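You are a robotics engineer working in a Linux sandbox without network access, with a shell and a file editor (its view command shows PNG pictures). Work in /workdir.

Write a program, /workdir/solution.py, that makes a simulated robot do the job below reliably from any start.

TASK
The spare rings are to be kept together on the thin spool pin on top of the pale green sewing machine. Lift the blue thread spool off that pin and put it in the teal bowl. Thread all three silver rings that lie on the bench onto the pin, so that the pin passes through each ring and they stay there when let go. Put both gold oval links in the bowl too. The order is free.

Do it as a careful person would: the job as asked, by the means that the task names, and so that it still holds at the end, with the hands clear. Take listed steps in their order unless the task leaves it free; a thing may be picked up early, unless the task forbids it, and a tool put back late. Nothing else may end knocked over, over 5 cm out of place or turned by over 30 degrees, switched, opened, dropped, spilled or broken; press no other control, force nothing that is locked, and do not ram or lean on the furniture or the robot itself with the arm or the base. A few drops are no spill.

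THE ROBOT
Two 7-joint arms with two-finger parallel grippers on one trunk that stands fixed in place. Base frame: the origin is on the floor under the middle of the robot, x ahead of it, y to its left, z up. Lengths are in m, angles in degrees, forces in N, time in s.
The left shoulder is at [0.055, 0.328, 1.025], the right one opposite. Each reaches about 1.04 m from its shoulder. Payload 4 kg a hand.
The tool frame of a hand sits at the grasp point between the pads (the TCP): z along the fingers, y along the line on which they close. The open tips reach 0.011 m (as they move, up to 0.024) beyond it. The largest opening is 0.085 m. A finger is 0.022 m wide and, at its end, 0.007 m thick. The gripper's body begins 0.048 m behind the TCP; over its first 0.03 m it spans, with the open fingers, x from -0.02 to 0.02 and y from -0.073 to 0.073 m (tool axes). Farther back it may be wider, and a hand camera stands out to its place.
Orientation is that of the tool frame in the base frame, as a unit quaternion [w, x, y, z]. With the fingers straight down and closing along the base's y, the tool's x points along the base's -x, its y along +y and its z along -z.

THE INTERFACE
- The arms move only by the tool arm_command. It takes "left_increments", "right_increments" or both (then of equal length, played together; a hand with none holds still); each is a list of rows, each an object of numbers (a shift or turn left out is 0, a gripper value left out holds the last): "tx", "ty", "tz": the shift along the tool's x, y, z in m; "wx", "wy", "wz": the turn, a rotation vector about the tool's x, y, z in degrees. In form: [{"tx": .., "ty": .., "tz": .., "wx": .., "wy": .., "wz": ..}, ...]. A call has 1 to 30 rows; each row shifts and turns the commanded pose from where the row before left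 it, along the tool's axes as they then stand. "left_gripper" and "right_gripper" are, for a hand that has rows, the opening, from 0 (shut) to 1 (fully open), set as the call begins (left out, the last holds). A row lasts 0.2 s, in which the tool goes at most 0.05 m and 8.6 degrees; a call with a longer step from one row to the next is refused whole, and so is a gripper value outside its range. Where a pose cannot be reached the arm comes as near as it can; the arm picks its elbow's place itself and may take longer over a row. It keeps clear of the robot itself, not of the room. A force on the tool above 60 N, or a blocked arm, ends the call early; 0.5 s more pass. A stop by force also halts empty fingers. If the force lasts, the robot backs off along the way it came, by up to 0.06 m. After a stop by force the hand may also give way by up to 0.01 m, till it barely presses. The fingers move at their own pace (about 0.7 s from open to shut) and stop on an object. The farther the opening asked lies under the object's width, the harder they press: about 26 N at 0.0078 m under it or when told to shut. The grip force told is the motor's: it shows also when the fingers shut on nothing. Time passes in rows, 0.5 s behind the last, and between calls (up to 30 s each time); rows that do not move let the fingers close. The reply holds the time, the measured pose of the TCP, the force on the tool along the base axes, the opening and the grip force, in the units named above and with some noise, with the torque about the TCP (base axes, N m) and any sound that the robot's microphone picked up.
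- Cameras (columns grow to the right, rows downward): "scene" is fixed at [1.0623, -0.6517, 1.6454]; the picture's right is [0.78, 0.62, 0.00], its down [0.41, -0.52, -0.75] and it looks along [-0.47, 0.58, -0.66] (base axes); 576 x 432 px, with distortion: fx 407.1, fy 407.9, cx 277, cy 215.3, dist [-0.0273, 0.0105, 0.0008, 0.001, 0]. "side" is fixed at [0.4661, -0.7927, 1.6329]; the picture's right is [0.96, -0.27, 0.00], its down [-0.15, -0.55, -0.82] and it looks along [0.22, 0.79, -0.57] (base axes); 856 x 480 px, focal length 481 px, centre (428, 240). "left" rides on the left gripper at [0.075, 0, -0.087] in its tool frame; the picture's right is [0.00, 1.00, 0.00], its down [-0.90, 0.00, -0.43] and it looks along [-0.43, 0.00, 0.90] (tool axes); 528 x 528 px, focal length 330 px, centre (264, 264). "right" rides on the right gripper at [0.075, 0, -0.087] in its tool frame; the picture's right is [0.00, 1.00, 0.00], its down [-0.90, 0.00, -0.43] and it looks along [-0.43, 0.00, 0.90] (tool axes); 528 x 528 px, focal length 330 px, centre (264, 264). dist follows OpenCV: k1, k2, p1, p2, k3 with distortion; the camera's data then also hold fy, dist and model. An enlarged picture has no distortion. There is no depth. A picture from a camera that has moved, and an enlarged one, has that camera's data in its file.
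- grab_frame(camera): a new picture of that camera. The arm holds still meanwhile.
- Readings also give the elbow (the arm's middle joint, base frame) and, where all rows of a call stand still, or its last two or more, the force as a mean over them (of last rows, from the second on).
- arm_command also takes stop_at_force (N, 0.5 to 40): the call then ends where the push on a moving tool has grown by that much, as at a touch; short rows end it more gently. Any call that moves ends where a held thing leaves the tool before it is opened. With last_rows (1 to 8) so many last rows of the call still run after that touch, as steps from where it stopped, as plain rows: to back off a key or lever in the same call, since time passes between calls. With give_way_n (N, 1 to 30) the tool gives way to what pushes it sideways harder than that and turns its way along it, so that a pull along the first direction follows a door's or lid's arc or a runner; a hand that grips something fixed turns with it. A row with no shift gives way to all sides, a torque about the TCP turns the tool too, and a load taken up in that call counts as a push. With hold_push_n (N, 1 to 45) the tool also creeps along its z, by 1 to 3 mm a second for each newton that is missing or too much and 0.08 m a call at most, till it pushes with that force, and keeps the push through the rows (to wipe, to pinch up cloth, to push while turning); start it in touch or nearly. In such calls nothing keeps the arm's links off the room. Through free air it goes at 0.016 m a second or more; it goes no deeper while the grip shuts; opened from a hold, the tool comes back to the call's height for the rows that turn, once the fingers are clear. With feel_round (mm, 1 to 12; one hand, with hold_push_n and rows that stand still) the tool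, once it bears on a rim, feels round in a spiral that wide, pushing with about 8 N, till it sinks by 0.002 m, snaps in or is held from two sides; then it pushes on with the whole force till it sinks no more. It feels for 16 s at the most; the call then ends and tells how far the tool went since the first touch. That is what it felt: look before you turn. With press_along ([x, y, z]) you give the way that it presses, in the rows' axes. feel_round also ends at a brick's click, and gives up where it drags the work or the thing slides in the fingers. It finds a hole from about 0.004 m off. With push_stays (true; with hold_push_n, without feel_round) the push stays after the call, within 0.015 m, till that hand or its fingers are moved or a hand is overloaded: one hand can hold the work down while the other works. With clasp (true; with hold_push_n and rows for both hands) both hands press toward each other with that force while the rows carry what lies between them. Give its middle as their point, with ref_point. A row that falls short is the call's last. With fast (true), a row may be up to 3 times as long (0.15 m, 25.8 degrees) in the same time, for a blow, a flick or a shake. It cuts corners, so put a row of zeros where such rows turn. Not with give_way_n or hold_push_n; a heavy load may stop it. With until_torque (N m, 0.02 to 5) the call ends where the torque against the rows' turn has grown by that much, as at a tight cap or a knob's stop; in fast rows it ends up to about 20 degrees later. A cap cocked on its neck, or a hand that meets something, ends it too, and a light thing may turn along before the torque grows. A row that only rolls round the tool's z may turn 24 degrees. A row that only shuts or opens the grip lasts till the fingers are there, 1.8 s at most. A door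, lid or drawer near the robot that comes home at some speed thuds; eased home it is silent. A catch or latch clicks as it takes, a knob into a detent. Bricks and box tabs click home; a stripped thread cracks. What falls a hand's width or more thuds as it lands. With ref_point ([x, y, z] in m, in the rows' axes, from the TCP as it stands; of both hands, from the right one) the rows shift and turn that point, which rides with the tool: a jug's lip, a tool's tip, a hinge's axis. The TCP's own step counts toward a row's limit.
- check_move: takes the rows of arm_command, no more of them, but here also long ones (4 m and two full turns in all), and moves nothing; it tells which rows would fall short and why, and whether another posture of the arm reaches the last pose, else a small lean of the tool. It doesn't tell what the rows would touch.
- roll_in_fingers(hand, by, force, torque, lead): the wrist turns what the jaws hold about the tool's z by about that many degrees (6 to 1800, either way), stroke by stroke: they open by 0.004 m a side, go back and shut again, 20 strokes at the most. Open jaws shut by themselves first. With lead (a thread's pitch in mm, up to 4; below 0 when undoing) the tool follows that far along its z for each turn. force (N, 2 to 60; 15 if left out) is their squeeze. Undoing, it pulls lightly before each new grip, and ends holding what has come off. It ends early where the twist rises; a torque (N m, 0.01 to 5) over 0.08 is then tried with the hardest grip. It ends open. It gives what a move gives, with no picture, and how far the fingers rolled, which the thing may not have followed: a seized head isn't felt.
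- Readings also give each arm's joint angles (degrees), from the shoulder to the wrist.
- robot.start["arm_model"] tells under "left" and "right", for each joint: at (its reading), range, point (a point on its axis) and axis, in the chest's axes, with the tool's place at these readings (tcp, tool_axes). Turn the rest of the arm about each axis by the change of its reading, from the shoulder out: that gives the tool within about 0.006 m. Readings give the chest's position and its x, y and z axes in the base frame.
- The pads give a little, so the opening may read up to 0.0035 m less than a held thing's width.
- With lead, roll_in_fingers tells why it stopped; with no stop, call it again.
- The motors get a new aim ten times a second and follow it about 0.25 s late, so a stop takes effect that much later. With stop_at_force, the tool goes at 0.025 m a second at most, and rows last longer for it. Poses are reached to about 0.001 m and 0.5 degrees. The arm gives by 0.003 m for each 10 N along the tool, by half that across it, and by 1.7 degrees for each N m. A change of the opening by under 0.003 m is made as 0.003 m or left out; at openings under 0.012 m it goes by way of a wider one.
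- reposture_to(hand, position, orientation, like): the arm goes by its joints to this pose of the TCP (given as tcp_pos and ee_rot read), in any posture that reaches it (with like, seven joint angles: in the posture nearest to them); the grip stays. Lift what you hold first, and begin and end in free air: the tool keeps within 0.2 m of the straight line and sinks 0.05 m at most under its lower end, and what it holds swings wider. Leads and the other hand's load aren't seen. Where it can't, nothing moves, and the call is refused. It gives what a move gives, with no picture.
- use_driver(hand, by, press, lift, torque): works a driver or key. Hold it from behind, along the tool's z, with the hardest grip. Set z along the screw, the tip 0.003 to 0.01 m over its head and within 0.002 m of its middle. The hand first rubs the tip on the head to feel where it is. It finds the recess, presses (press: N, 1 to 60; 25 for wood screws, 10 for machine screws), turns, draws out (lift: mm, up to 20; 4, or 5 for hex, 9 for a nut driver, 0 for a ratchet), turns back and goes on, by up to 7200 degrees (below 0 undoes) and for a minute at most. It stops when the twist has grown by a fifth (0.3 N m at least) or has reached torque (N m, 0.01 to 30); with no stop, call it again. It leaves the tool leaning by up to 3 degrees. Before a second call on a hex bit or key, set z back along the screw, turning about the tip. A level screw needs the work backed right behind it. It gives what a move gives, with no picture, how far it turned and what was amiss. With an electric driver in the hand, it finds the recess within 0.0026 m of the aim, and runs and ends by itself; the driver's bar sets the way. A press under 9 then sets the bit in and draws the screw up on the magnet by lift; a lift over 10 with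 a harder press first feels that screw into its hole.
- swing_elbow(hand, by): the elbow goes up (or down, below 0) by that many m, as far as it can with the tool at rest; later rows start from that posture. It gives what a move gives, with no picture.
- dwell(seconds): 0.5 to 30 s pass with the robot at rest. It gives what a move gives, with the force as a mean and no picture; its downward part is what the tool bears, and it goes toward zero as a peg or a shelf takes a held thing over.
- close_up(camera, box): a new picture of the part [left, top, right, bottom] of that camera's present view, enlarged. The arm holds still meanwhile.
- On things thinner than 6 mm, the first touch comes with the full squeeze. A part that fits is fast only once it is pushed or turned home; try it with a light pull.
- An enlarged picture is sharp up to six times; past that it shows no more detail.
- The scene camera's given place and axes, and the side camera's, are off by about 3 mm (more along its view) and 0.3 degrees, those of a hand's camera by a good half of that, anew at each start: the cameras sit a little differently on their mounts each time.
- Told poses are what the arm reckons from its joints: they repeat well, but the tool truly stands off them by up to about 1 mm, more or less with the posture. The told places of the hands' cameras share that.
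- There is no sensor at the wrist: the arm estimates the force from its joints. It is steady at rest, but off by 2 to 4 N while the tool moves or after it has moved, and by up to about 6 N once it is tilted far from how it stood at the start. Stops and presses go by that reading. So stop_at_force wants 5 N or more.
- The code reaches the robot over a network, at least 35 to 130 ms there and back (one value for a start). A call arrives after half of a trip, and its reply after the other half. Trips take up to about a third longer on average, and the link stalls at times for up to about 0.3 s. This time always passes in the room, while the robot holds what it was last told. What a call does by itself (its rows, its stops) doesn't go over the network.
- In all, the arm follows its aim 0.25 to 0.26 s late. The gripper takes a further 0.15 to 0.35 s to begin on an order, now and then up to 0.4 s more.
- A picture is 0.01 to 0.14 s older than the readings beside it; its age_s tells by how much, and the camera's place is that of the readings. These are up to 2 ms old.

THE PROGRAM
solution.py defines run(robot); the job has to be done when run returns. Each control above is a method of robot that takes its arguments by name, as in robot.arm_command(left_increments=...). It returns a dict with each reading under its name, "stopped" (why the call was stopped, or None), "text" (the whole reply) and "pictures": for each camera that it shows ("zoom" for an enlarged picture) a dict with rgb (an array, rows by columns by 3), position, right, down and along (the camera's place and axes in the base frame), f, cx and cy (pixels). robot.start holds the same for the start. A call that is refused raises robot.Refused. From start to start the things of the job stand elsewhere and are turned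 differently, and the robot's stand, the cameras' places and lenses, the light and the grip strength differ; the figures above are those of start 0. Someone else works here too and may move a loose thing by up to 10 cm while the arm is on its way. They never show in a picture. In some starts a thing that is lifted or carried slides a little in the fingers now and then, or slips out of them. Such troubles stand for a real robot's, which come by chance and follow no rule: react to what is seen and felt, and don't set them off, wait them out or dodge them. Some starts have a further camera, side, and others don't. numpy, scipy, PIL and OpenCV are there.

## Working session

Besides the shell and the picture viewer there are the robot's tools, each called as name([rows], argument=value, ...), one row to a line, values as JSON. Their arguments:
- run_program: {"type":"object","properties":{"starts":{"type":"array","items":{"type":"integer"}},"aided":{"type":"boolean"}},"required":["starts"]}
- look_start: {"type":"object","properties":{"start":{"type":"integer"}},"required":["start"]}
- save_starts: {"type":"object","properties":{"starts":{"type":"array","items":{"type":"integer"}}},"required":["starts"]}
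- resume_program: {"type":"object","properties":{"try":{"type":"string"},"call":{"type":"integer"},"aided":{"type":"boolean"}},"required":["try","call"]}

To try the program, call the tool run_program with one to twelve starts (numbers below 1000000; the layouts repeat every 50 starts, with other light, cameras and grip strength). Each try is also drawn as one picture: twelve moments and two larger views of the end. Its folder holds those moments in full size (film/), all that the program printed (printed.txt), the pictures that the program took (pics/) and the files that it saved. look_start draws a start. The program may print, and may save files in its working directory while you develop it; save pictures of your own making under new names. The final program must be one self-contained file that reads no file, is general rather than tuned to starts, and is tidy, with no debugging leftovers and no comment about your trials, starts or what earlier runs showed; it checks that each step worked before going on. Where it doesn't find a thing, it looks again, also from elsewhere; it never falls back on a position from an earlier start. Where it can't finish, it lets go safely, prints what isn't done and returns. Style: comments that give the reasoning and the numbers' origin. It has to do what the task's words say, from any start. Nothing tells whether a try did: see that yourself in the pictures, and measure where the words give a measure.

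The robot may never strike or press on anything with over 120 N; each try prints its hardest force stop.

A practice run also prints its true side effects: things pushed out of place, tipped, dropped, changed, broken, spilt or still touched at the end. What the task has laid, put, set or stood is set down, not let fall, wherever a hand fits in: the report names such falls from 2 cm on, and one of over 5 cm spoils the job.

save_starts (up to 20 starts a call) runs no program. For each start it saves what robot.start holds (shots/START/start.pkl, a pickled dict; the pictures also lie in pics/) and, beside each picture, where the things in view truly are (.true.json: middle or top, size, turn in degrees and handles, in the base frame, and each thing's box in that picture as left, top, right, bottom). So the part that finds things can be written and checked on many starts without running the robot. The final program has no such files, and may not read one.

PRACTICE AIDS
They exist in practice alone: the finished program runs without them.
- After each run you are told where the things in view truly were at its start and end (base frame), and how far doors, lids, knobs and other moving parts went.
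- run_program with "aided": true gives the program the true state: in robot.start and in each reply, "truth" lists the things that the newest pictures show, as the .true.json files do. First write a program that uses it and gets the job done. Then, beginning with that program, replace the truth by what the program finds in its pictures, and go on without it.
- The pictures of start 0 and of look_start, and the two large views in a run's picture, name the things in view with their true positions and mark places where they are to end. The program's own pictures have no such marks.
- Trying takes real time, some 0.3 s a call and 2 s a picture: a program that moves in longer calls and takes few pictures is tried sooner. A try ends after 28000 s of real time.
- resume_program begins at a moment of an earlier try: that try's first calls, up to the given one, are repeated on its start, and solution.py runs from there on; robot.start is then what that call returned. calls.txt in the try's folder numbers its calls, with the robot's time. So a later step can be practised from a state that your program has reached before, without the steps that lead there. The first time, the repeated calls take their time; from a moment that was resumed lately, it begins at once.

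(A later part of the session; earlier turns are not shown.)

```bash
cd /workdir/dev; ls; wc -l p*.py; cat mkd.sh; cat p1_geom.py p2_arm.py
```

```text
corner.py
ds.py
ed.py
grasps.py
kin.py
lib0.py
loads.py
mk.sh
mkd.sh
mont.py
old
ov.py
p1_geom.py
p2_arm.py
p3_plan.py
p4_see.py
p4_truth.py
p5_scout.py
p6_job.py
sum.py
t_bowl.py
t_bowl2.py
t_cast.py
t_col.py
t_cover.py
t_entry.py
t_loop.py
t_mach.py
t_mach2.py
t_mach3.py
t_need.py
t_plan.py
t_route.py
t_slide.py
t_spool2.py
t_spool3.py
t_stack.py
t_top.py
wrist.py
x_bowl.py
x_drop.py
x_grasp.py
x_inj.py
x_log.py
x_slip.py
  307 p1_geom.py
  263 p2_arm.py
  255 p3_plan.py
  254 p4_see.py
   52 p4_truth.py
  166 p5_scout.py
  281 p6_job.py
 1578 total
#!/bin/bash
/workdir/dev/mk.sh p1_geom.py p2_arm.py p3_plan.py p4_see.py p5_scout.py p6_job.py "$@"
"""Put the spool and the two links in the bowl, and thread the three rings on the spool pin."""
import copy
import functools
import itertools
from dataclasses import dataclass

import cv2
import numpy as np
from scipy import ndimage, optimize, spatial
from scipy.sparse import csgraph
from scipy.spatial.transform import Rotation

# ---------------------------------------------------------------------------
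# The workplace. Sizes are measured ones, in m. The "site" frame has its origin
# under the spool pin, u towards the wall, v along the machine towards its
# needle; z stays the height above the floor. Where the site lies is seen anew.
# ---------------------------------------------------------------------------
BENCH_Z, BED_Z, TOP_Z, PIN_TOP_Z = 0.800, 0.850, 1.070, 1.110
FLOORS = (BENCH_Z, BED_Z, TOP_Z)   # where a thing can come to lie
BENCH_U, BENCH_V = (-0.375, 0.325), (-0.75, 0.41)
MACHINE = np.array([  # boxes as u, v and z ranges
    [-0.090, 0.090, -0.100, 0.300, BENCH_Z, BED_Z],   # bed
    [-0.060, 0.060, -0.092, 0.010, BED_Z, TOP_Z],     # pillar
    [-0.045, 0.045, 0.000, 0.292, 0.980, TOP_Z],      # arm
    [-0.048, 0.048, 0.222, 0.292, 0.925, TOP_Z]])     # head
OUTLINE = np.array([[-0.090, 0.090, -0.124, 0.300, 0, 2]])   # the room over it and its hand wheel
FITTINGS = np.array([
    [-0.045, 0.045, -0.124, -0.092, 0.975, 1.065],    # hand wheel
    [-0.074, -0.060, -0.045, -0.005, 0.880, 0.920],   # start button, with room to spare
    [-0.025, 0.030, 0.230, 0.315, BED_Z, 0.940],      # needle, foot and lifter
    [-0.003, 0.003, -0.003, 0.003, TOP_Z, PIN_TOP_Z],  # spool pin
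    [0.130, 0.600, -0.450, -0.150, BENCH_Z, 0.890],   # stamp and ink pad
    [0.170, 0.600, -1.000, -0.300, 1.120, 1.700],     # drawers on the wall
    [0.320, 0.600, -2.000, 2.000, 0.000, 2.500],      # wall
    [-0.200, 0.600, 0.600, 2.000, 0.000, 2.500]])     # cabinet

# In this order: links lie flat only in an empty bowl, and the rings need the bare pin.
WANTED = {"link": 2, "spool": 1, "ring": 3}
RING_R, RING_WIRE = 0.018, 0.003                      # centre line and wire radius: 42 mm over all
LINK_A, LINK_B, LINK_WIRE = 0.0225, 0.0105, 0.002     # half axes of the centre line: 49 x 25 mm
SPOOL_R, SPOOL_H = 0.016, 0.045
BOWL_R, BOWL_H, BOWL_FLOOR = 0.059, 0.061, 0.004
# The middle of the bowl's wall as (radius, height); the wall is 7 mm thick.
BOWL_WALL = np.array([[0, .0005], [.0295, .0005], [.043, .021], [.052, .037], [.0585, .0575]])
BOWL_HALF_WALL = 0.0035

UP = np.array([0.0, 0.0, 1.0])
FULL_GAP = 0.085


def heading(degrees):
    """Level unit vectors at these angles from the base's x axis."""
    a = np.radians(degrees)
    return np.stack([np.cos(a), np.sin(a), np.zeros_like(a)], -1)


def bearing(vector):
    return np.degrees(np.arctan2(vector[..., 1], vector[..., 0]))


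def wrap(degrees, period=360.0):
    return (degrees + period / 2) % period - period / 2


def apart(points, other):
    """Distance as seen from above."""
    return np.linalg.norm((points - other)[..., :2], axis=-1)


def grid(*ranges):
    """Every combination of the given values, as one flat array for each range."""
    return [g.ravel().astype(float) for g in np.meshgrid(*ranges, indexing="ij")]


# A pose of a hand is five numbers: the TCP, the azimuth towards which the fingers
# lean, and their tilt from straight down. The jaws then always close along a level
# line, as things that lie flat need, and the camera rides on the upper side.
def tool_axes(azimuth, tilt):
    ahead, t = heading(np.asarray(azimuth, float)), np.radians(tilt)[..., None]
    x, z = ahead * np.cos(t) + UP * np.sin(t), ahead * np.sin(t) - UP * np.cos(t)
    return np.stack([x, np.cross(z, x), z], -1)


def pose_for(point, azimuth, tilt, in_tool=(0, 0, 0)):
    """The poses that bring the tool's point in_tool to point."""
    azimuth, tilt, _ = np.broadcast_arrays(np.asarray(azimuth, float), np.asarray(tilt, float), point[..., 0])
    offset = (tool_axes(azimuth, tilt) @ np.asarray(in_tool, float)[..., None])[..., 0]
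    return np.concatenate([point - offset, azimuth[..., None], tilt[..., None]], -1)


def to_base(poses, points):
    """Points given in the tool frame, for each of the poses."""
    axes = tool_axes(poses[..., 3], poses[..., 4])
    return poses[..., None, :3] + points @ np.swapaxes(axes, -1, -2)


def to_tool(pose, points):
    return (points - pose[:3]) @ tool_axes(pose[3], pose[4])


def shifted(poses, shift):
    moved = np.array(poses, float)
    moved[..., :3] += shift
    return moved


def backed(poses, distance):
    """The poses drawn back along the fingers."""
    return shifted(poses, -distance * tool_axes(poses[..., 3], poses[..., 4])[..., 2])


def between(start, end, step, turn):
    """Poses from start (left out) to end, at most step (m) and turn (degrees) apart."""
    change = end - start
    count = max(1, int(np.ceil(max(np.linalg.norm(change[:3]) / step, np.hypot(*change[3:]) / turn))))
    return start + change * np.linspace(0, 1, count + 1)[1:, None]


def tip_reach(gap):
    """How far the finger tips stand beyond the TCP. The fingers swing on 57.5 mm
    links, so this grows from 11 mm (open) to 24 mm (shut)."""
    return np.sqrt(0.0575 ** 2 - (gap / 2 - 0.0057) ** 2) - 0.033


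def hand_balls(gap):
    """The hand at this opening as balls (x, y, z, radius) in the tool frame."""
    half, tip = gap / 2, tip_reach(gap)
    swing = np.radians(40) - np.arcsin((half - 0.0057) / 0.0575)
    knuckle = (0.0306 + 0.0315 * np.cos(swing) + 0.0038 * np.sin(swing),
               -0.0835 + 0.0315 * np.sin(swing) - 0.0038 * np.cos(swing))
    bars = [  # (y, z) of both ends, half the bar's width along x, radius, count
        ((half + 0.004, tip - 0.004), (half + 0.004, tip - 0.034), 0.0075, 0.004, 5),   # pad
        ((half + 0.008, tip - 0.014), (half + 0.012, tip - 0.040), 0.001, 0.007, 3),    # its back
        ((half + 0.0255, tip - 0.051), knuckle, 0.007, 0.007, 6),                       # outer link
        ((half + 0.0075, tip - 0.0445), (0.0132, -0.0775), 0.013, 0.007, 4)]            # inner link
    balls = [(sx * x, sy * y, z, radius) for a, b, x, radius, count in bars
             for y, z in np.linspace(a, b, count) for sx in (-1, 1) for sy in (-1, 1)]
    balls += [(0, y, -0.080, 0.020) for y in (-0.042, -0.02, 0, 0.02, 0.042)]           # palm
    balls += [(0, 0, z, 0.042) for z in np.arange(-0.115, -0.28, -0.03)] + [(0, 0, -0.31, 0.06)]
    balls += [(0.082, 0, -0.102, 0.022), (0.056, 0, -0.115, 0.012)]                     # camera
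    balls += [(0.055, y, -0.155, 0.025) for y in (-0.028, 0, 0.028)]                    # wrist housing
    balls += [(-0.045, y, z, 0.018) for y in (-0.006, 0.006) for z in (-0.096, -0.112)]  # plug box
    return np.array(balls)


def box_distance(points, boxes):
    """Distance to the nearest of the boxes; below 0 inside one."""
    middle, half = (boxes[:, 1::2] + boxes[:, ::2]) / 2, (boxes[:, 1::2] - boxes[:, ::2]) / 2
    out = np.abs(points[..., None, :] - middle) - half
    return (np.linalg.norm(np.maximum(out, 0), axis=-1) + np.minimum(out.max(-1), 0)).min(-1)


def bowl_distance(points, foot):
    """Distance to the wall of the bowl that stands at foot, from inside or outside."""
    local = points - foot
    flat = np.stack([np.hypot(local[..., 0], local[..., 1]), local[..., 2]], -1)[..., None, :]
    start, edge = BOWL_WALL[:-1], np.diff(BOWL_WALL, axis=0)
    along = np.clip(((flat - start) * edge).sum(-1) / (edge ** 2).sum(-1), 0, 1)
    return np.linalg.norm(flat - start - along[..., None] * edge, axis=-1).min(-1) - BOWL_HALF_WALL


@dataclass(eq=False)
class Thing:
    """A ring, link or spool, or one of the rosettes that are to be left alone.
    Its axis is a link's length, or a spool's or ring's bore."""
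    kind: str
    centre: np.ndarray
    axis: np.ndarray
    score: float = 1.0   # how well a picture agreed with it

    @property
    def upright(self):
        return abs(self.axis[2]) > 0.7

    @property
    def half_height(self):
        spool = SPOOL_H / 2 if self.upright else SPOOL_R
        return {"ring": RING_WIRE, "link": LINK_WIRE, "spool": spool, "rosette": 0.006}[self.kind]

    @property
    def floor(self):
        return self.centre[2] - self.half_height

    @property
    def width(self):
        """As the jaws take it. The ring has twelve flats, and they find two of them."""
        return {"ring": 0.041, "link": 2 * (LINK_B + LINK_WIRE), "spool": 2 * SPOOL_R}[self.kind]

    def unlike(self, other):
        """About how far its ends lie from those of another."""
        return apart(self.centre, other.centre) + LINK_A * np.linalg.norm(np.cross(self.axis, other.axis))

    def balls(self, step=30):
        """Its shape as balls (x, y, z, radius), so many degrees apart."""
        turn = np.radians(np.arange(0, 360, step))[:, None]
        side = np.cross(self.axis, heading(0.0) if self.upright else UP)
        side /= np.linalg.norm(side)
        circle = np.cos(turn) * side + np.sin(turn) * np.cross(self.axis, side)
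        if self.kind == "ring":
            points, radius = RING_R * circle, RING_WIRE
        elif self.kind == "link":
            points, radius = LINK_A * np.cos(turn) * self.axis + LINK_B * np.sin(turn) * side, LINK_WIRE
        else:
            radius = 0.003
            points = np.vstack([(SPOOL_R - radius) * circle + end * (SPOOL_H / 2 - radius) * self.axis
                                for end in (-1, 0, 1)])
        return np.column_stack([self.centre + points, np.full(len(points), radius)])


class Site:
    """Where the machine stands, and with it the bench; and what is known of the things there."""

    def __init__(self, pin, yaw):
        self.pin, self.yaw = np.array([pin[0], pin[1], 0.0]), yaw
        self.bowl = None                         # the middle of its foot
        self.things = []                         # what still lies about
        self.done = dict.fromkeys(WANTED, 0)     # what is in its place
        self.in_bowl = []                        # what was seen in there
        self.tries = []                          # place and azimuth of each attempt at a thing

    @property
    def axes(self):
        return np.column_stack([heading(self.yaw), heading(self.yaw + 90), UP])

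    def local(self, points):
        return (points - self.pin) @ self.axes

    def base(self, points):
        return np.asarray(points, float) @ self.axes.T + self.pin

    def forget(self, thing):
        """Drop what is noted at this thing's place, and give it. Two things are 25 mm apart at least."""
        same = [old for old in self.things if old.kind == thing.kind and apart(old.centre, thing.centre) < 0.02]
        self.things = [old for old in self.things if old not in same]
        return same

    def note(self, thing):
        thing.score = max(old.score for old in (thing, *self.forget(thing)))
        self.things.append(thing)

    def tried(self, thing):
        """The azimuths from which the thing was tried where it now lies."""
        return [azimuth for place, azimuth in self.tries if np.linalg.norm(place - thing.centre) < 0.02]

    def on_pin(self, thing):
        return apart(thing.centre, self.pin) < 0.016 and thing.centre[2] > TOP_Z and thing.upright

    def stack_top(self):
        """The point of the pin on which the next ring comes to rest."""
        return self.pin + (TOP_Z + 2 * RING_WIRE * self.done["ring"]) * UP

    def inside_bench(self, points):
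        """How far the points lie inside the bench's outline, seen from above."""
        u, v = np.moveaxis(self.local(points)[..., :2], -1, 0)
        return np.minimum(np.minimum(u - BENCH_U[0], BENCH_U[1] - u), np.minimum(v - BENCH_V[0], BENCH_V[1] - v))

    def floor_under(self, points):
        """The height of the surface under each point; 0 beside the bench."""
        local = self.local(points)[..., None, :]
        within = ((local[..., :2] > MACHINE[:, 0:4:2]) & (local[..., :2] < MACHINE[:, 1:4:2])).all(-1)
        tops = MACHINE[:, 5] * (within & (local[..., 2] > MACHINE[:, 4]))
        return np.maximum(tops.max(-1), BENCH_Z * (self.inside_bench(points) > -0.01))

    def hazard(self, points):
        """How bad it would be if a carried thing slipped out at each point. It is to stay on the
        open bench. It goes the farther the higher it falls from, and an edge sets it rolling."""
        fall = np.abs(points[..., 2] - self.floor_under(points))
        by_machine = box_distance(self.local(points), OUTLINE) < 0.035
        by_edge = np.clip(1 - self.inside_bench(points) / (0.05 + 0.4 * fall), 0, 2)
        over_bowl = apart(points, self.bowl) < BOWL_R + 0.03
        over_things = sum(apart(points, thing.centre) < 0.05 for thing in self.things)
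        return (1 + 3 * by_machine + 4 * by_edge + 6 * over_bowl + over_things) * (0.5 + fall / 0.1)

    def spots(self):
        """Places, 3 cm apart, at which a small thing could lie."""
        u, v, floor = grid(np.arange(-0.36, 0.3, 0.03), np.arange(-0.72, 0.41, 0.03), FLOORS)
        points = self.base(np.column_stack([u, v, floor + RING_WIRE]))
        return points[self.floor_under(points) == floor]

    def hides(self, eye, points):
        """Whether the machine or the bowl is in the line of sight to each point."""
        start, sight = self.local(eye), self.local(points) - self.local(eye) + 1e-9
        faces = (MACHINE.reshape(-1, 3, 2) - start[:, None]) / sight[..., None, :, None]
        enter, leave = faces.min(-1).max(-1), faces.max(-1).min(-1)
        hidden = ((enter < leave) & (enter < 1) & (leave > 0)).any(-1)
        if self.bowl is not None:
            to_rim = (BENCH_Z + BOWL_H - eye[2]) / sight[..., 2:]
            through_rim = apart(eye + to_rim * (points - eye), self.bowl) < BOWL_R
            hidden |= (points[..., 2] < BED_Z) & (through_rim | (apart(points, self.bowl) < 0.04))
        return hidden

    def clearance(self, poses, balls, floor=None, bowl=True, pin=True, avoid=()):
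        """The least free room round these balls of the tool frame, for each pose.
        What lies under the height floor is left out: the fingers are to touch it."""
        points = to_base(poses, balls[:, :3])
        boxes = np.vstack([MACHINE, FITTINGS])
        boxes = boxes[(boxes[:, 5] > (floor or 0) + 1e-4) & (pin | (boxes[:, 5] != PIN_TOP_Z))]
        room = box_distance(self.local(points), boxes)
        if floor is None:
            room = np.minimum(room, points[..., 2] - BENCH_Z)
        if bowl and self.bowl is not None:
            room = np.minimum(room, bowl_distance(points, self.bowl))
        for thing in avoid:   # as an upright cylinder round it
            radius = {"ring": 0.021, "link": 0.023, "spool": 0.026, "rosette": 0.045}[thing.kind]
            above = points[..., 2] - thing.centre[2] - thing.half_height
            room = np.minimum(room, np.maximum(apart(points, thing.centre) - radius, above))
        return (room - balls[:, 3]).min(-1)

# ---------------------------------------------------------------------------
# Moving an arm
# ---------------------------------------------------------------------------
class Setback(Exception):
    """A step did not work; the job looks again and goes on from what it sees."""


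class Stuck(Setback):
    """An arm finds no way to a pose, or does not arrive there."""


class Lost(Setback):
    """A thing is not in the fingers, or not where it was last known to be."""

    def __init__(self, what, place, silent=False):
        super().__init__(what)
        self.place = place
        self.silent = silent   # it fell without a thud, so by less than a hand's width


class Arm:
    def __init__(self, robot, hand):
        self.robot, self.hand, self.reading = robot, hand, robot.start
        model = robot.start["arm_model"][hand]
        joints = np.array(model["point"]) + robot.start["chest position"]
        self.upper, self.fore = np.linalg.norm(joints[3] - joints[1]), np.linalg.norm(joints[5] - joints[3])
        self.palm = np.linalg.norm(np.array(model["tcp"]) - model["point"][5])   # wrist to TCP
        self.shoulder = np.array([*joints[0, :2], joints[1, 2]])
        self.first_axis = np.sign(model["axis"][0][2])
        self.aim = np.zeros(5)  # the commanded pose
        self.sync()
        self.gap = self.asked = self.read("finger_gap")
        self.load = None        # the balls of the held thing, in the tool frame
        self.way_out = []       # the poses by which it leaves a tight place
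        self.partner = None     # the other arm
        # It waits outwards, well above the machine, and so far out that the upper arm leans forwards.
        azimuth = 40 * np.sign(self.shoulder[1])
        self.parking = np.array([*(self.shoulder + 0.48 * heading(azimuth))[:2], 1.20, azimuth, 12])

    def read(self, name):
        return self.reading[f"{self.hand}_{name}"]

    def measured_axes(self):
        w, x, y, z = self.read("ee_rot")
        return Rotation.from_quat([x, y, z, w]).as_matrix()

    def measured(self):
        """The pose that the arm reports."""
        axes = self.measured_axes()
        azimuth = self.aim[3] + wrap(bearing(axes[:, 1]) + 90 - self.aim[3])
        return np.array([*self.read("tcp_pos"), azimuth, np.degrees(np.arctan2(axes[2, 0], -axes[2, 2]))])

    def sync(self):
        """Rows are steps from the last command, and a stop leaves that command known
        only to 2 mm. At rest in free air the reading tells where it is."""
        self.aim, self.axes = self.measured(), self.measured_axes()

    def balls(self, gap=None):
        hand = hand_balls(self.gap if gap is None else gap)
        return hand if self.load is None else np.vstack([hand, self.load])

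    def load_place(self):
        return to_base(self.measured(), self.load[:, :3]).mean(0)

    def facing(self, point):
        """The azimuth of a point as seen from the shoulder."""
        return bearing(np.asarray(point)[..., :3] - self.shoulder)

    def triangle(self, poses):
        """Shoulder to wrist, and the angles from upright of upper arm and forearm, elbow up."""
        wrist = backed(poses, self.palm)[..., :3] - self.shoulder
        span = np.linalg.norm(wrist, axis=-1)
        line = np.arccos(wrist[..., 2] / span)

        def corner(near, far):
            return np.arccos(np.clip((near ** 2 + span ** 2 - far ** 2) / (2 * near * span), -1, 1))
        return wrist, line - corner(self.upper, self.fore), line + corner(self.fore, self.upper)

    def strain(self, poses):
        """0 for a pose that the arm takes with ease, 1 at the edge of what it can do."""
        wrist, upper, fore = self.triangle(poses)
        span, plane = np.linalg.norm(wrist, axis=-1), bearing(wrist)
        forearm = heading(plane) * np.sin(fore)[..., None] + UP * np.cos(fore)[..., None]
        fingers = tool_axes(poses[..., 3], poses[..., 4])[..., 2]
        bend = np.degrees(np.arccos(np.clip((forearm * fingers).sum(-1), -1, 1)))
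        return np.maximum.reduce([
            np.clip(1 - np.degrees(upper) / 12, 0, 0.7),          # upright, two joints share one axis and wind up
            1 - (self.upper + self.fore - 0.006 - span) / 0.06,   # elbow 14 degrees short of straight
            1 - (span - 0.275) / 0.08,                            # elbow 7 degrees short of its stop
            1 - (np.hypot(wrist[..., 0], wrist[..., 1]) - 0.12) / 0.08,   # wrist over the shoulder
            1 - (75 + np.sign(self.shoulder[1]) * plane) / 20,    # forearm across the chest
            1 - (110 - bend) / 15,                                # the wrist bends 117 degrees
            1 - (140 - np.abs(poses[..., 3] - plane)) / 60])      # the hand rolls 175 degrees

    def wound(self):
        """Whether the joints have drifted so far from the working posture that one may meet its stop."""
        angles = np.array(self.read("joint angles"))
        return angles[1] < 0 or np.abs(angles[2::2]).max() > 50

    def take_posture(self):
        """Go by the joints to the parking pose in the working posture: elbow up, camera
        on top, and the three rolling joints at the middle of their range."""
        pose = self.parking
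        wrist, upper, fore = self.triangle(pose)
        upper, fore = np.degrees([upper, fore])
        like = [self.first_axis * bearing(wrist), upper, 0, fore - upper, 0, 180 - pose[4] - fore, 0]
        x, y, z, w = Rotation.from_matrix(tool_axes(pose[3], pose[4])).as_quat()
        try:
            self.reading = self.robot.reposture_to(hand=self.hand, position=pose[:3].tolist(), like=[
                float(angle) for angle in like], orientation=[float(c) for c in (w, x, y, z)])
        except self.robot.Refused as refusal:
            raise Stuck(f"the {self.hand} arm cannot take its posture: {refusal}")
        self.aim, self.axes = pose.copy(), tool_axes(pose[3], pose[4])
        self.check_arrival(pose)

    def check_arrival(self, pose):
        now = self.measured()
        if self.reading["stopped"] or np.linalg.norm(now[:3] - pose[:3]) > 0.008 or np.abs(now - pose)[3:].max() > 3:
            self.sync()
            raise Stuck(f"the {self.hand} arm did not get there ({self.reading['stopped']})")

    def play(self, poses, **options):
        """One call through up to 30 poses. Says whether it ran to its end."""
        rows, last, axes = [], self.aim, self.axes
        for pose in poses:
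            new_axes = tool_axes(pose[3], pose[4])
            step = [*(pose - last)[:3] @ axes, *Rotation.from_matrix(axes.T @ new_axes).as_rotvec(degrees=True)]
            rows.append({name: float(value) for name, value in zip(("tx", "ty", "tz", "wx", "wy", "wz"), step)})
            last, axes = pose, new_axes
        try:
            self.reading = self.robot.arm_command(**{f"{self.hand}_increments": rows}, **options)
        except self.robot.Refused as refusal:
            raise Stuck(f"the {self.hand} arm refuses a move: {refusal}")
        self.aim, self.axes = last.copy(), axes
        if self.reading["stopped"]:
            self.sync()
        if self.load is not None and (self.told_loss() or self.read("finger_gap") < self.asked + 0.003):
            place, heard, self.load = self.load_place(), self.reading["text"], None
            heard += self.robot.dwell(seconds=1)["text"]   # till it has landed
            raise Lost("it slipped out of the fingers", place, silent="thud" not in heard)
        return not self.reading["stopped"]

    def told_loss(self):
        return "left the tool" in (self.reading["stopped"] or "")

    def gripper(self, gap):
        """The option of arm_command that sets this opening."""
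        self.gap = self.asked = gap
        return {f"{self.hand}_gripper": float(np.clip(gap / FULL_GAP, 0, 1))}

    def move(self, *stations, step=0.03, **options):
        """Through the stations along straight lines, at step m and 6 degrees a row at most."""
        poses = np.vstack([between(a, b, step, 6.0) for a, b in zip((self.aim, *stations), stations)])
        for part in np.array_split(poses, int(np.ceil(len(poses) / 30))):
            if not self.play(part, **options) and self.told_loss():   # late news of a loss that is known
                self.play(part)
            self.check_arrival(part[-1])

    def feel(self, goal, force=6):
        """Creep to goal, or until something is touched; 6 N is just above the error of the
        force reading. Gives how far above goal the hand ends."""
        poses = between(self.aim, goal, 0.004, 2.0)
        for part in np.array_split(poses, int(np.ceil(len(poses) / 30))):
            if not self.play(part, stop_at_force=force):
                break
        return self.measured()[2] - goal[2]

    def back_out(self):
        way, self.way_out = self.way_out, []
        if way:
            self.move(*way, step=0.015)

    def set_gap(self, gap):
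        """Set the fingers, which lets go of what they hold. Gives the opening reached."""
        self.load, before = None, self.read("finger_gap")
        options = self.gripper(gap)
        for _ in range(3):   # until they stand; the gripper may begin late
            self.play([self.aim], **options)
            self.gap = self.read("finger_gap")
            if abs(self.gap - gap) < 0.002 or (abs(self.gap - before) > 0.003 and self.read("grip_force") > 10):
                break
        return self.gap

    def roadmap(self, site, ends):
        """Stations for a way between two poses, these first and last, and the cost of each leg.
        They lie over the open bench and in front of the ends, with the hand turned as at either end."""
        held = np.zeros(3) if self.load is None else self.load[:, :3].mean(0)
        start, goal = tips = to_base(ends, held[None])[:, 0]
        u, v, z = grid((-0.31, -0.22, -0.13), np.arange(-0.5, 0.4, 0.1), 0)
        places = np.vstack([site.base(np.column_stack([u, v, z])),
                            *(tips - out * heading(site.yaw) for out in (0, 0.045, 0.09, 0.135, 0.2))])
        heights = [z for z in (*tips[:, 2], *tips[:, 2] + 0.05, 1.0, 1.17, 1.23) if z >= tips[:, 2].min()]
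        points = np.vstack([start, *(places * [1, 1, 0] + z * UP for z in heights), goal])
        a, b = np.triu_indices(len(points))
        passed = points[a] + np.linspace(0.04, 0.96, 12)[:, None, None] * (points[b] - points[a])
        toll = np.where(passed[..., 2] < site.floor_under(passed), np.inf,
                        1 if self.load is None else site.hazard(passed))
        tolls = np.empty((len(points), len(points)))
        tolls[a, b] = tolls[b, a] = toll.mean(0)
        stations = np.vstack([pose_for(points, *end[3:], held) for end in ends])
        lengths = np.linalg.norm(points[:, None] - points, axis=-1) + 0.01   # a corner counts as 1 cm,
        turned = lengths + 0.001 * np.hypot(*(ends[1] - ends[0])[3:])        # a degree as 1 mm
        return stations, np.block([[lengths, turned], [turned, lengths]]) * np.tile(tolls, (2, 2))

    def route(self, site, goal):
        """The stations of a free way to goal: the shortest, or with a load the least hazardous."""
        ends, balls = np.array([self.aim, goal]), self.balls()
        tall = [thing for thing in site.things if thing.kind == "spool"]
        # 25 mm of room, but near an end no more than there is at that end.
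        end_room = np.minimum(site.clearance(ends, balls, avoid=tall), 0.025) - 0.002
        allowed = max(1.0, self.strain(ends).max() + 0.02)

        def free(poses):
            away = np.linalg.norm(poses[:, None, :3] - ends[:, :3], axis=-1)
            need = np.minimum(0.025, (end_room + 0.2 * away).min(1))
            return (self.strain(poses) <= allowed) & (site.clearance(poses, balls, avoid=tall) >= need)

        if self.load is None and free(between(*ends, 0.012, 5.0)).all():
            return [goal]
        stations, costs = self.roadmap(site, ends)
        usable = free(stations)
        stations, costs = stations[usable], costs[np.ix_(usable, usable)]

        @functools.cache
        def open_leg(a, b):
            return free(between(stations[a], stations[b], 0.012, 5.0)).all()

        for _ in range(1500):   # only the legs of the best way so far are checked, as that takes the time
            totals, following = csgraph.dijkstra(costs, indices=len(costs) - 1, return_predecessors=True)
            if np.isinf(totals[0]):
                break
            way = [0]
            while following[way[-1]] >= 0:
                way.append(following[way[-1]])
            blocked = [(a, b) for a, b in zip(way, way[1:]) if not open_leg(a, b)]
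            if not blocked:
                return list(stations[way[1:]])
            for a, b in blocked:
                costs[a, b] = costs[b, a] = np.inf
        raise Stuck(f"no free way for the {self.hand} hand")

    def park(self, site):
        """Out of the other arm's way, with the joints unwound."""
        if np.linalg.norm((self.aim - self.parking)[:3]) > 0.02:
            try:
                self.move(*self.route(site, self.parking), step=0.04)
            except Stuck:
                if self.aim[2] < 1.19:   # a change of posture sinks by 5 cm and must stay over the spool
                    raise
        if self.wound() or np.linalg.norm((self.aim - self.parking)[:3]) > 0.02:
            try:
                self.take_posture()
            except Stuck:   # a wrist that has flipped over swings less wide from a straighter pose
                self.move(pose_for(self.parking[:3] + 0.12 * heading(self.parking[3]), self.parking[3], 50))
                self.take_posture()

    def travel(self, site, goal, *beyond, gap=None):
        """Go to goal by a free way and on through the poses beyond it, and set the empty
        fingers meanwhile. One arm works at a time."""
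        self.partner.park(site)
        options = {} if gap is None else self.gripper(gap)
        self.move(*self.route(site, goal), *beyond, step=0.04 if self.load is None else 0.03, **options)
```

```bash
cd /workdir/dev; cat p3_plan.py
```

```text
# ---------------------------------------------------------------------------
# Choosing grasps and releases. Candidates are scored by a cost without unit:
# about 1 for each thing that is a little awkward, infinite for what cannot be.
# ---------------------------------------------------------------------------
SPOOL_LIFT = PIN_TOP_Z - TOP_Z + 0.025   # clear of the pin, also if it slides a little in the fingers
SQUEEZE = 0.010   # asked under a thing's width: the full force, yet emptied jaws do not shut on the pin
LET_GO = 0.010    # the jaws open by this much to release


@dataclass
class Grasp:
    arm: Arm
    pose: np.ndarray    # with the jaws shut on the thing
    width: float        # of the thing between them
    opening: float      # of the jaws on the way there
    cost: float
    draw: np.ndarray = None   # the shift by which the hand draws the thing, if it is not to be lifted


def look_pose(poses):
    """Where the hand stops for a close look before a grasp: the thing shows just
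    above the finger tips, and these are still higher than the bowl's rim."""
    return shifted(backed(poses, 0.07), 0.035 * UP)


def crowding(room):
    """A cost that grows as the free room falls under 15 mm."""
    return np.where(room < 0.002, np.inf, 4 * np.clip(1 - room / 0.015, 0, 1) ** 2)


def effort(arm, *pose_sets):
    """A cost for the hardest of the poses."""
    strain = np.max([arm.strain(poses) for poses in pose_sets], axis=0)
    return np.where(strain > 0.9, np.inf, strain ** 2)


def dislike(site, thing, azimuth):
    """A cost for coming at a thing once more from a side that did not work."""
    return sum(2 * np.exp(-(wrap(azimuth - tried, 180) / 25) ** 2) for tried in site.tried(thing))


def threading_poses(site, arm, ring, pose):
    """For a ring that is taken in this pose: the poses over the pin and down on the
    stack, and the cost, for the best lean of the hand. The pin is too far away to
    be reached from above, so the hand leans about as it did when it took the ring."""
    centre, bore = to_tool(pose, np.array([ring.centre, pose[:3] + UP]))
    azimuth, tilt = grid(arm.facing(site.pin) + np.arange(-30, 31, 10), np.arange(10, 76, 2))
    slant = np.arcsin(-(tool_axes(azimuth, tilt) @ bore * heading(azimuth)).sum(-1))   # above 0: the far side is up
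    rise = RING_R * np.sin(slant)[:, None]
    # Only the ring's far side has to pass over the pin's tip.
    over = pose_for(site.pin + UP * (PIN_TOP_Z + 0.003 + RING_WIRE - rise), azimuth, tilt, centre)
    down = pose_for(site.stack_top() + UP * (RING_WIRE + np.abs(rise)), azimuth, tilt, centre)
    hand = hand_balls(0.055)
    cost = (effort(arm, over, down) + (np.degrees(slant) / 14) ** 2 + ((azimuth - arm.facing(site.pin)) / 40) ** 2
            + crowding(site.clearance(down, hand[hand[:, 2] < -0.015], pin=False)) / 2)
    best = np.argmin(cost)
    return over[best], down[best], cost[best]


def beside_bowl(site, load, azimuth):
    """Where the hand stops to look at the bowl, so that a load that slips there does not fall in."""
    return pose_for(site.bowl - 0.105 * heading(azimuth) + 0.10 * UP, azimuth, 28, load[:, :3].mean(0))


def depth_in_bowl(load, gap, tilt, ahead):
    """How low over the bowl's foot the middle of a load can be let down, for each of these tilts of the hand
    and distances past the bowl's middle. The hand keeps 5 mm off: the bowl is 3 mm out of round and is seen to 2."""
    height = np.arange(0.104, 0.004, -0.002)
    poses = pose_for(ahead[:, None] * heading(0.0) + height[:, None, None] * UP, 0, tilt, load[:, :3].mean(0))
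    balls = np.vstack([hand_balls(gap) + [0, 0, 0, 0.005], load])
    free = (bowl_distance(to_base(poses, balls[:, :3]), np.zeros(3)) > balls[:, 3]).all(-1)
    return height[np.cumprod(free[1:], axis=0).sum(0)]


def bowl_release(site, arm, load, gap):
    """The pose in which the hand lets go of this load in the bowl, and the cost. The
    knuckles are as wide as the bowl, so the more the hand leans, the less deep it gets."""
    tilt, ahead = grid(np.arange(0, 51, 5), (-0.006, 0, 0.006, 0.012))
    azimuths = arm.facing(site.bowl) + np.arange(-120, 121, 15)
    tilt, ahead, height = np.repeat([tilt, ahead, depth_in_bowl(load, gap, tilt, ahead)], len(azimuths), axis=1)
    azimuth = np.resize(azimuths, len(tilt))
    places = site.bowl + ahead[:, None] * heading(azimuth) + height[:, None] * UP
    poses = pose_for(places, azimuth, tilt, load[:, :3].mean(0))
    beside, hand = beside_bowl(site, load, azimuth), hand_balls(gap)
    room = np.min([site.clearance(poses, hand, floor=BENCH_Z, bowl=False),
                   site.clearance(beside, np.vstack([hand, load]), bowl=False) - 0.01], axis=0)
    cost = (effort(arm, poses, beside) + crowding(room) + site.hazard(beside[:, :3]) / 4
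            + ((height - BOWL_FLOOR) / 0.02) ** 2 + (tilt / 40) ** 2 + ((azimuth - arm.facing(site.bowl)) / 90) ** 2)
    cost[height > BOWL_H] = np.inf
    best = np.argmin(cost)
    return poses[best], cost[best]


def room_to_slide(arm, pose):
    """How far the arm's load can slide down unnoticed in this pose, before it drops from
    the lower corner of the finger tips: about 5 mm for a link, and 30 for the spool."""
    sides = np.abs(arm.load[:, 1] - arm.load[:, 1].mean())
    gripped = to_base(pose, arm.load[sides > 0.8 * sides.max(), :3])
    return max(0, gripped[:, 2].max() - to_base(pose, np.array([[-0.011, 0, tip_reach(arm.gap)]]))[0, 2])


def bowl_entry(site, arm, pose, slide):
    """The stations that take the arm's load over the near rim and down the inner wall, to end above pose.
    It is carried low, so that it has little way to fall; but even if it has slid down by slide, it keeps
    6 mm off, for the bowl is too light to be felt and would be pushed away."""
    load = arm.load + [*(-slide * UP @ tool_axes(*pose[3:])), 0]
    held = load[:, :3].mean(0)
    end = to_base(pose, held[None])[0] - site.bowl
    ahead = np.linspace(-0.095, end @ heading(pose[3]), 9)
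    height = np.maximum(depth_in_bowl(load + [0, 0, 0, 0.006], arm.gap, pose[4], ahead), end[2] + slide + 0.012)
    height = np.maximum.accumulate(height[::-1])[::-1]
    return pose_for(site.bowl + ahead[:, None] * heading(pose[3]) + height[:, None] * UP, *pose[3:], held)


def held_balls(thing, pose):
    balls = thing.balls()
    return np.column_stack([to_tool(pose, balls[:, :3]), balls[:, 3]])


def grasp_pose(thing, azimuth, tilt, width):
    """The poses that shut the jaws to this width on a thing."""
    if thing.kind == "spool":   # a little above its middle, so that the tips clear what it rests on
        return pose_for(thing.centre + 0.005 * UP, azimuth, tilt, (0, 0, 0.010))
    # Upright fingers only catch the upper slope of a thin wire and squeeze it out.
    # Leaning, with the corners of the tips on the surface, they get at its widest part.
    corner = thing.centre - thing.half_height * UP + 0.0015 * heading(azimuth)
    return pose_for(corner, azimuth, tilt, (-0.011, 0, tip_reach(width)))


def obstacles(site, thing):
    """The other things; but not a rosette on which this one lies."""
    return [other for other in site.things if other is not thing
            and (other.kind != "rosette" or apart(other.centre, thing.centre) > 0.06)]


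def approach_room(site, thing, poses, gap):
    """The free room round the hand on its way down to a thing."""
    balls, others = hand_balls(gap), obstacles(site, thing) if gap > 0 else ()
    way = [poses + share * (look_pose(poses) - poses) for share in (0, 0.15, 0.5, 1)]
    return np.min([site.clearance(part, balls, floor=thing.floor, avoid=others) for part in way], axis=0)


def grasps_of_lying(site, arm, thing):
    """Grasps on a thing that lies or stands on a surface, the best first."""
    facing = arm.facing(thing.centre)
    # A link is held from 30 degrees of tilt on, the thicker ring also with less. A spool is
    # to end lying in the bowl, where the hand is upright. Past 64 the hand's body touches down.
    least, best = {"link": (32, 44), "ring": (20, 44), "spool": (0, 48 if thing.upright else 15)}[thing.kind]
    spares = (0.016, 0.009)   # the jaws come 8 mm a side wider than the thing, in a tight place 4.5
    tilts = np.arange(least, 65, 4)
    if thing.upright:   # round from above
        ways = [(thing.width, facing + np.arange(-130, 131, 10), np.zeros(27))]
    else:   # across its length, where it settles in the jaws by itself
        half_turn, skew = grid((0, 180), np.arange(-20, 21, 5))
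        along = bearing(thing.axis) + half_turn + skew
        ways = [(thing.width, along, (skew / 12) ** 2)]
        if thing.kind == "spool":   # or by its flat ends
            ways.append((SPOOL_H, along + 90, 1 + (skew / 8) ** 2))
    grasps = []
    for width, azimuths, costs in ways:
        azimuth, tilt = grid(facing + wrap(azimuths - facing), tilts)
        poses = grasp_pose(thing, azimuth, tilt, width)
        cost = (np.repeat(costs, len(tilts)) + effort(arm, poses, look_pose(poses))
                + ((tilt - best) / 15) ** 2 + ((azimuth - facing) / 100) ** 2 + dislike(site, thing, azimuth))
        poses, cost = poses[np.isfinite(cost)], cost[np.isfinite(cost)]
        for extra, spare in enumerate(spares):
            total = cost + extra + crowding(approach_room(site, thing, poses, width + spare))
            grasps += [Grasp(arm, pose, width, width + spare, c) for pose, c in zip(poses, total) if np.isfinite(c)]
    return sorted(grasps, key=lambda grasp: grasp.cost)


def grasps_on_pin(site, arm, thing):
    """The same for what is on the pin, and has to come straight up by the pin's length."""
    facing = arm.facing(thing.centre)
    azimuth, tilt = grid(facing + np.arange(-30, 31, 10), np.arange(20, 81, 2))
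    poses, opening = grasp_pose(thing, azimuth, tilt, thing.width), thing.width + 0.024
    hand = hand_balls(opening)
    cost = (effort(arm, poses, shifted(poses, SPOOL_LIFT * UP)) + (tilt / 70) ** 2 + ((azimuth - facing) / 40) ** 2
            + crowding(site.clearance(poses, hand[hand[:, 2] < -0.015], pin=False)) / 2 + dislike(site, thing, azimuth))
    return [Grasp(arm, poses[i], thing.width, opening, cost[i]) for i in np.argsort(cost) if np.isfinite(cost[i])]


def choose_grasp(site, arms, thing):
    """The best grasp of any of the arms, counting what it takes to put the thing away."""
    best = None
    for arm in arms:
        tilts = set()   # the tilt settles how the thing sits in the hand, so each is followed up once
        for grasp in (grasps_on_pin if site.on_pin(thing) else grasps_of_lying)(site, arm, thing):
            if best and grasp.cost >= best.cost:
                break
            if grasp.pose[4] in tilts:
                continue
            tilts.add(grasp.pose[4])
            if thing.kind == "ring":
                grasp.cost += threading_poses(site, arm, thing, grasp.pose)[-1]
            else:
                grasp.cost += bowl_release(site, arm, held_balls(thing, grasp.pose), grasp.width + LET_GO)[-1]
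            if grasp.cost < (best.cost if best else np.inf):
                best = grasp
    return best


def way_into_open(site, arm, thing, pose):
    """The shift by which the fingers, from this pose in a thing's hole, best draw it along the surface, or None."""
    direction, distance = grid(np.arange(0, 360, 10), (0.05, 0.08, 0.11, 0.14))
    shift = distance[:, None] * heading(direction)
    way = pose + np.linspace(0, 1, 9)[:, None, None] * np.pad(shift, ((0, 0), (0, 2)))
    beyond = thing.centre + shift + 0.025 * heading(direction)   # it is not to go over an edge
    free = (site.inside_bench(thing.centre + shift) > 0.04) & (np.abs(site.floor_under(beyond) - thing.floor) < 0.001)
    # The hand is to come no nearer to anything than it is; the thing may brush along, as it has play round the tips.
    for balls, play in ((hand_balls(0), 0.001), (held_balls(thing, pose), 0.005)):
        room = site.clearance(way, balls, floor=thing.floor, avoid=obstacles(site, thing))
        free &= room.min(0) >= min(room[0, 0], 0.006) - play
    # The farther it ends from everything, up to a hand's width, the more ways there are to lift it.
    space = site.clearance(pose_for(thing.centre + shift + 0.03 * UP, 0, 0), np.zeros((1, 4)), floor=thing.floor)
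    cost = np.where(free, effort(arm, *way) + distance / 0.1 + np.clip(0.09 - space, 0, 1) / 0.012, np.inf)
    return shift[np.argmin(cost)] if np.isfinite(cost.min()) else None


def choose_drag(site, arms, thing):
    """For a ring or link that is too hemmed in to be lifted: the shut fingers, which
    need less room, reach into its hole and draw it out into the open."""
    x, y = grid(np.linspace(-0.011, 0.011, 9), (-0.007, 0, 0.007))
    tips = np.vstack([np.column_stack([x, y, np.full(len(x), tip_reach(0) - back)]) for back in (0, 0.004, 0.008)])
    wire, drags = thing.balls(10), []
    for arm in arms:
        facing = arm.facing(thing.centre)
        azimuth, tilt, ahead, aside = grid(facing + np.arange(-130, 131, 10), np.arange(12, 61, 8),
                                           (-0.012, -0.007, -0.002, 0.003, 0.008), (-0.005, 0, 0.005))
        poses = shifted(grasp_pose(thing, azimuth, tilt, 0),
                        ahead[:, None] * heading(azimuth) + aside[:, None] * heading(azimuth + 90))
        play = spatial.KDTree(wire[:, :3]).query(to_base(poses, tips))[0].min(1) - wire[0, 3]
        cost = (effort(arm, poses, look_pose(poses)) + crowding(3 * play) + ((azimuth - facing) / 100) ** 2
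                + dislike(site, thing, azimuth))
        poses, cost = poses[np.isfinite(cost)], cost[np.isfinite(cost)]
        cost += crowding(approach_room(site, thing, poses, 0))
        drags += [Grasp(arm, pose, 0, 0, c) for pose, c in zip(poses, cost) if np.isfinite(c)]
    for drag in sorted(drags, key=lambda drag: drag.cost)[:20]:
        drag.draw = way_into_open(site, drag.arm, thing, drag.pose)
        if drag.draw is not None:
            return drag
    return None


def resting_pose(site, arm):
    """The pose that lays the arm's load on a clear spot of the bench, leaning as for a grasp."""
    spots = site.spots()
    spots = spots[spots[:, 2] < BED_Z]
    poses = pose_for(spots, arm.facing(spots), 44, arm.load[:, :3].mean(0))
    balls = arm.balls()
    poses = shifted(poses, (BENCH_Z - (to_base(poses[0], balls[:, :3])[:, 2] - balls[:, 3]).min()) * UP)
    room = np.minimum(site.clearance(poses, balls, floor=BENCH_Z, avoid=site.things), site.inside_bench(spots) / 2)
    return poses[np.argmin(effort(arm, poses, look_pose(poses)) + crowding(room / 4) + apart(spots, arm.aim[:3]))]
```

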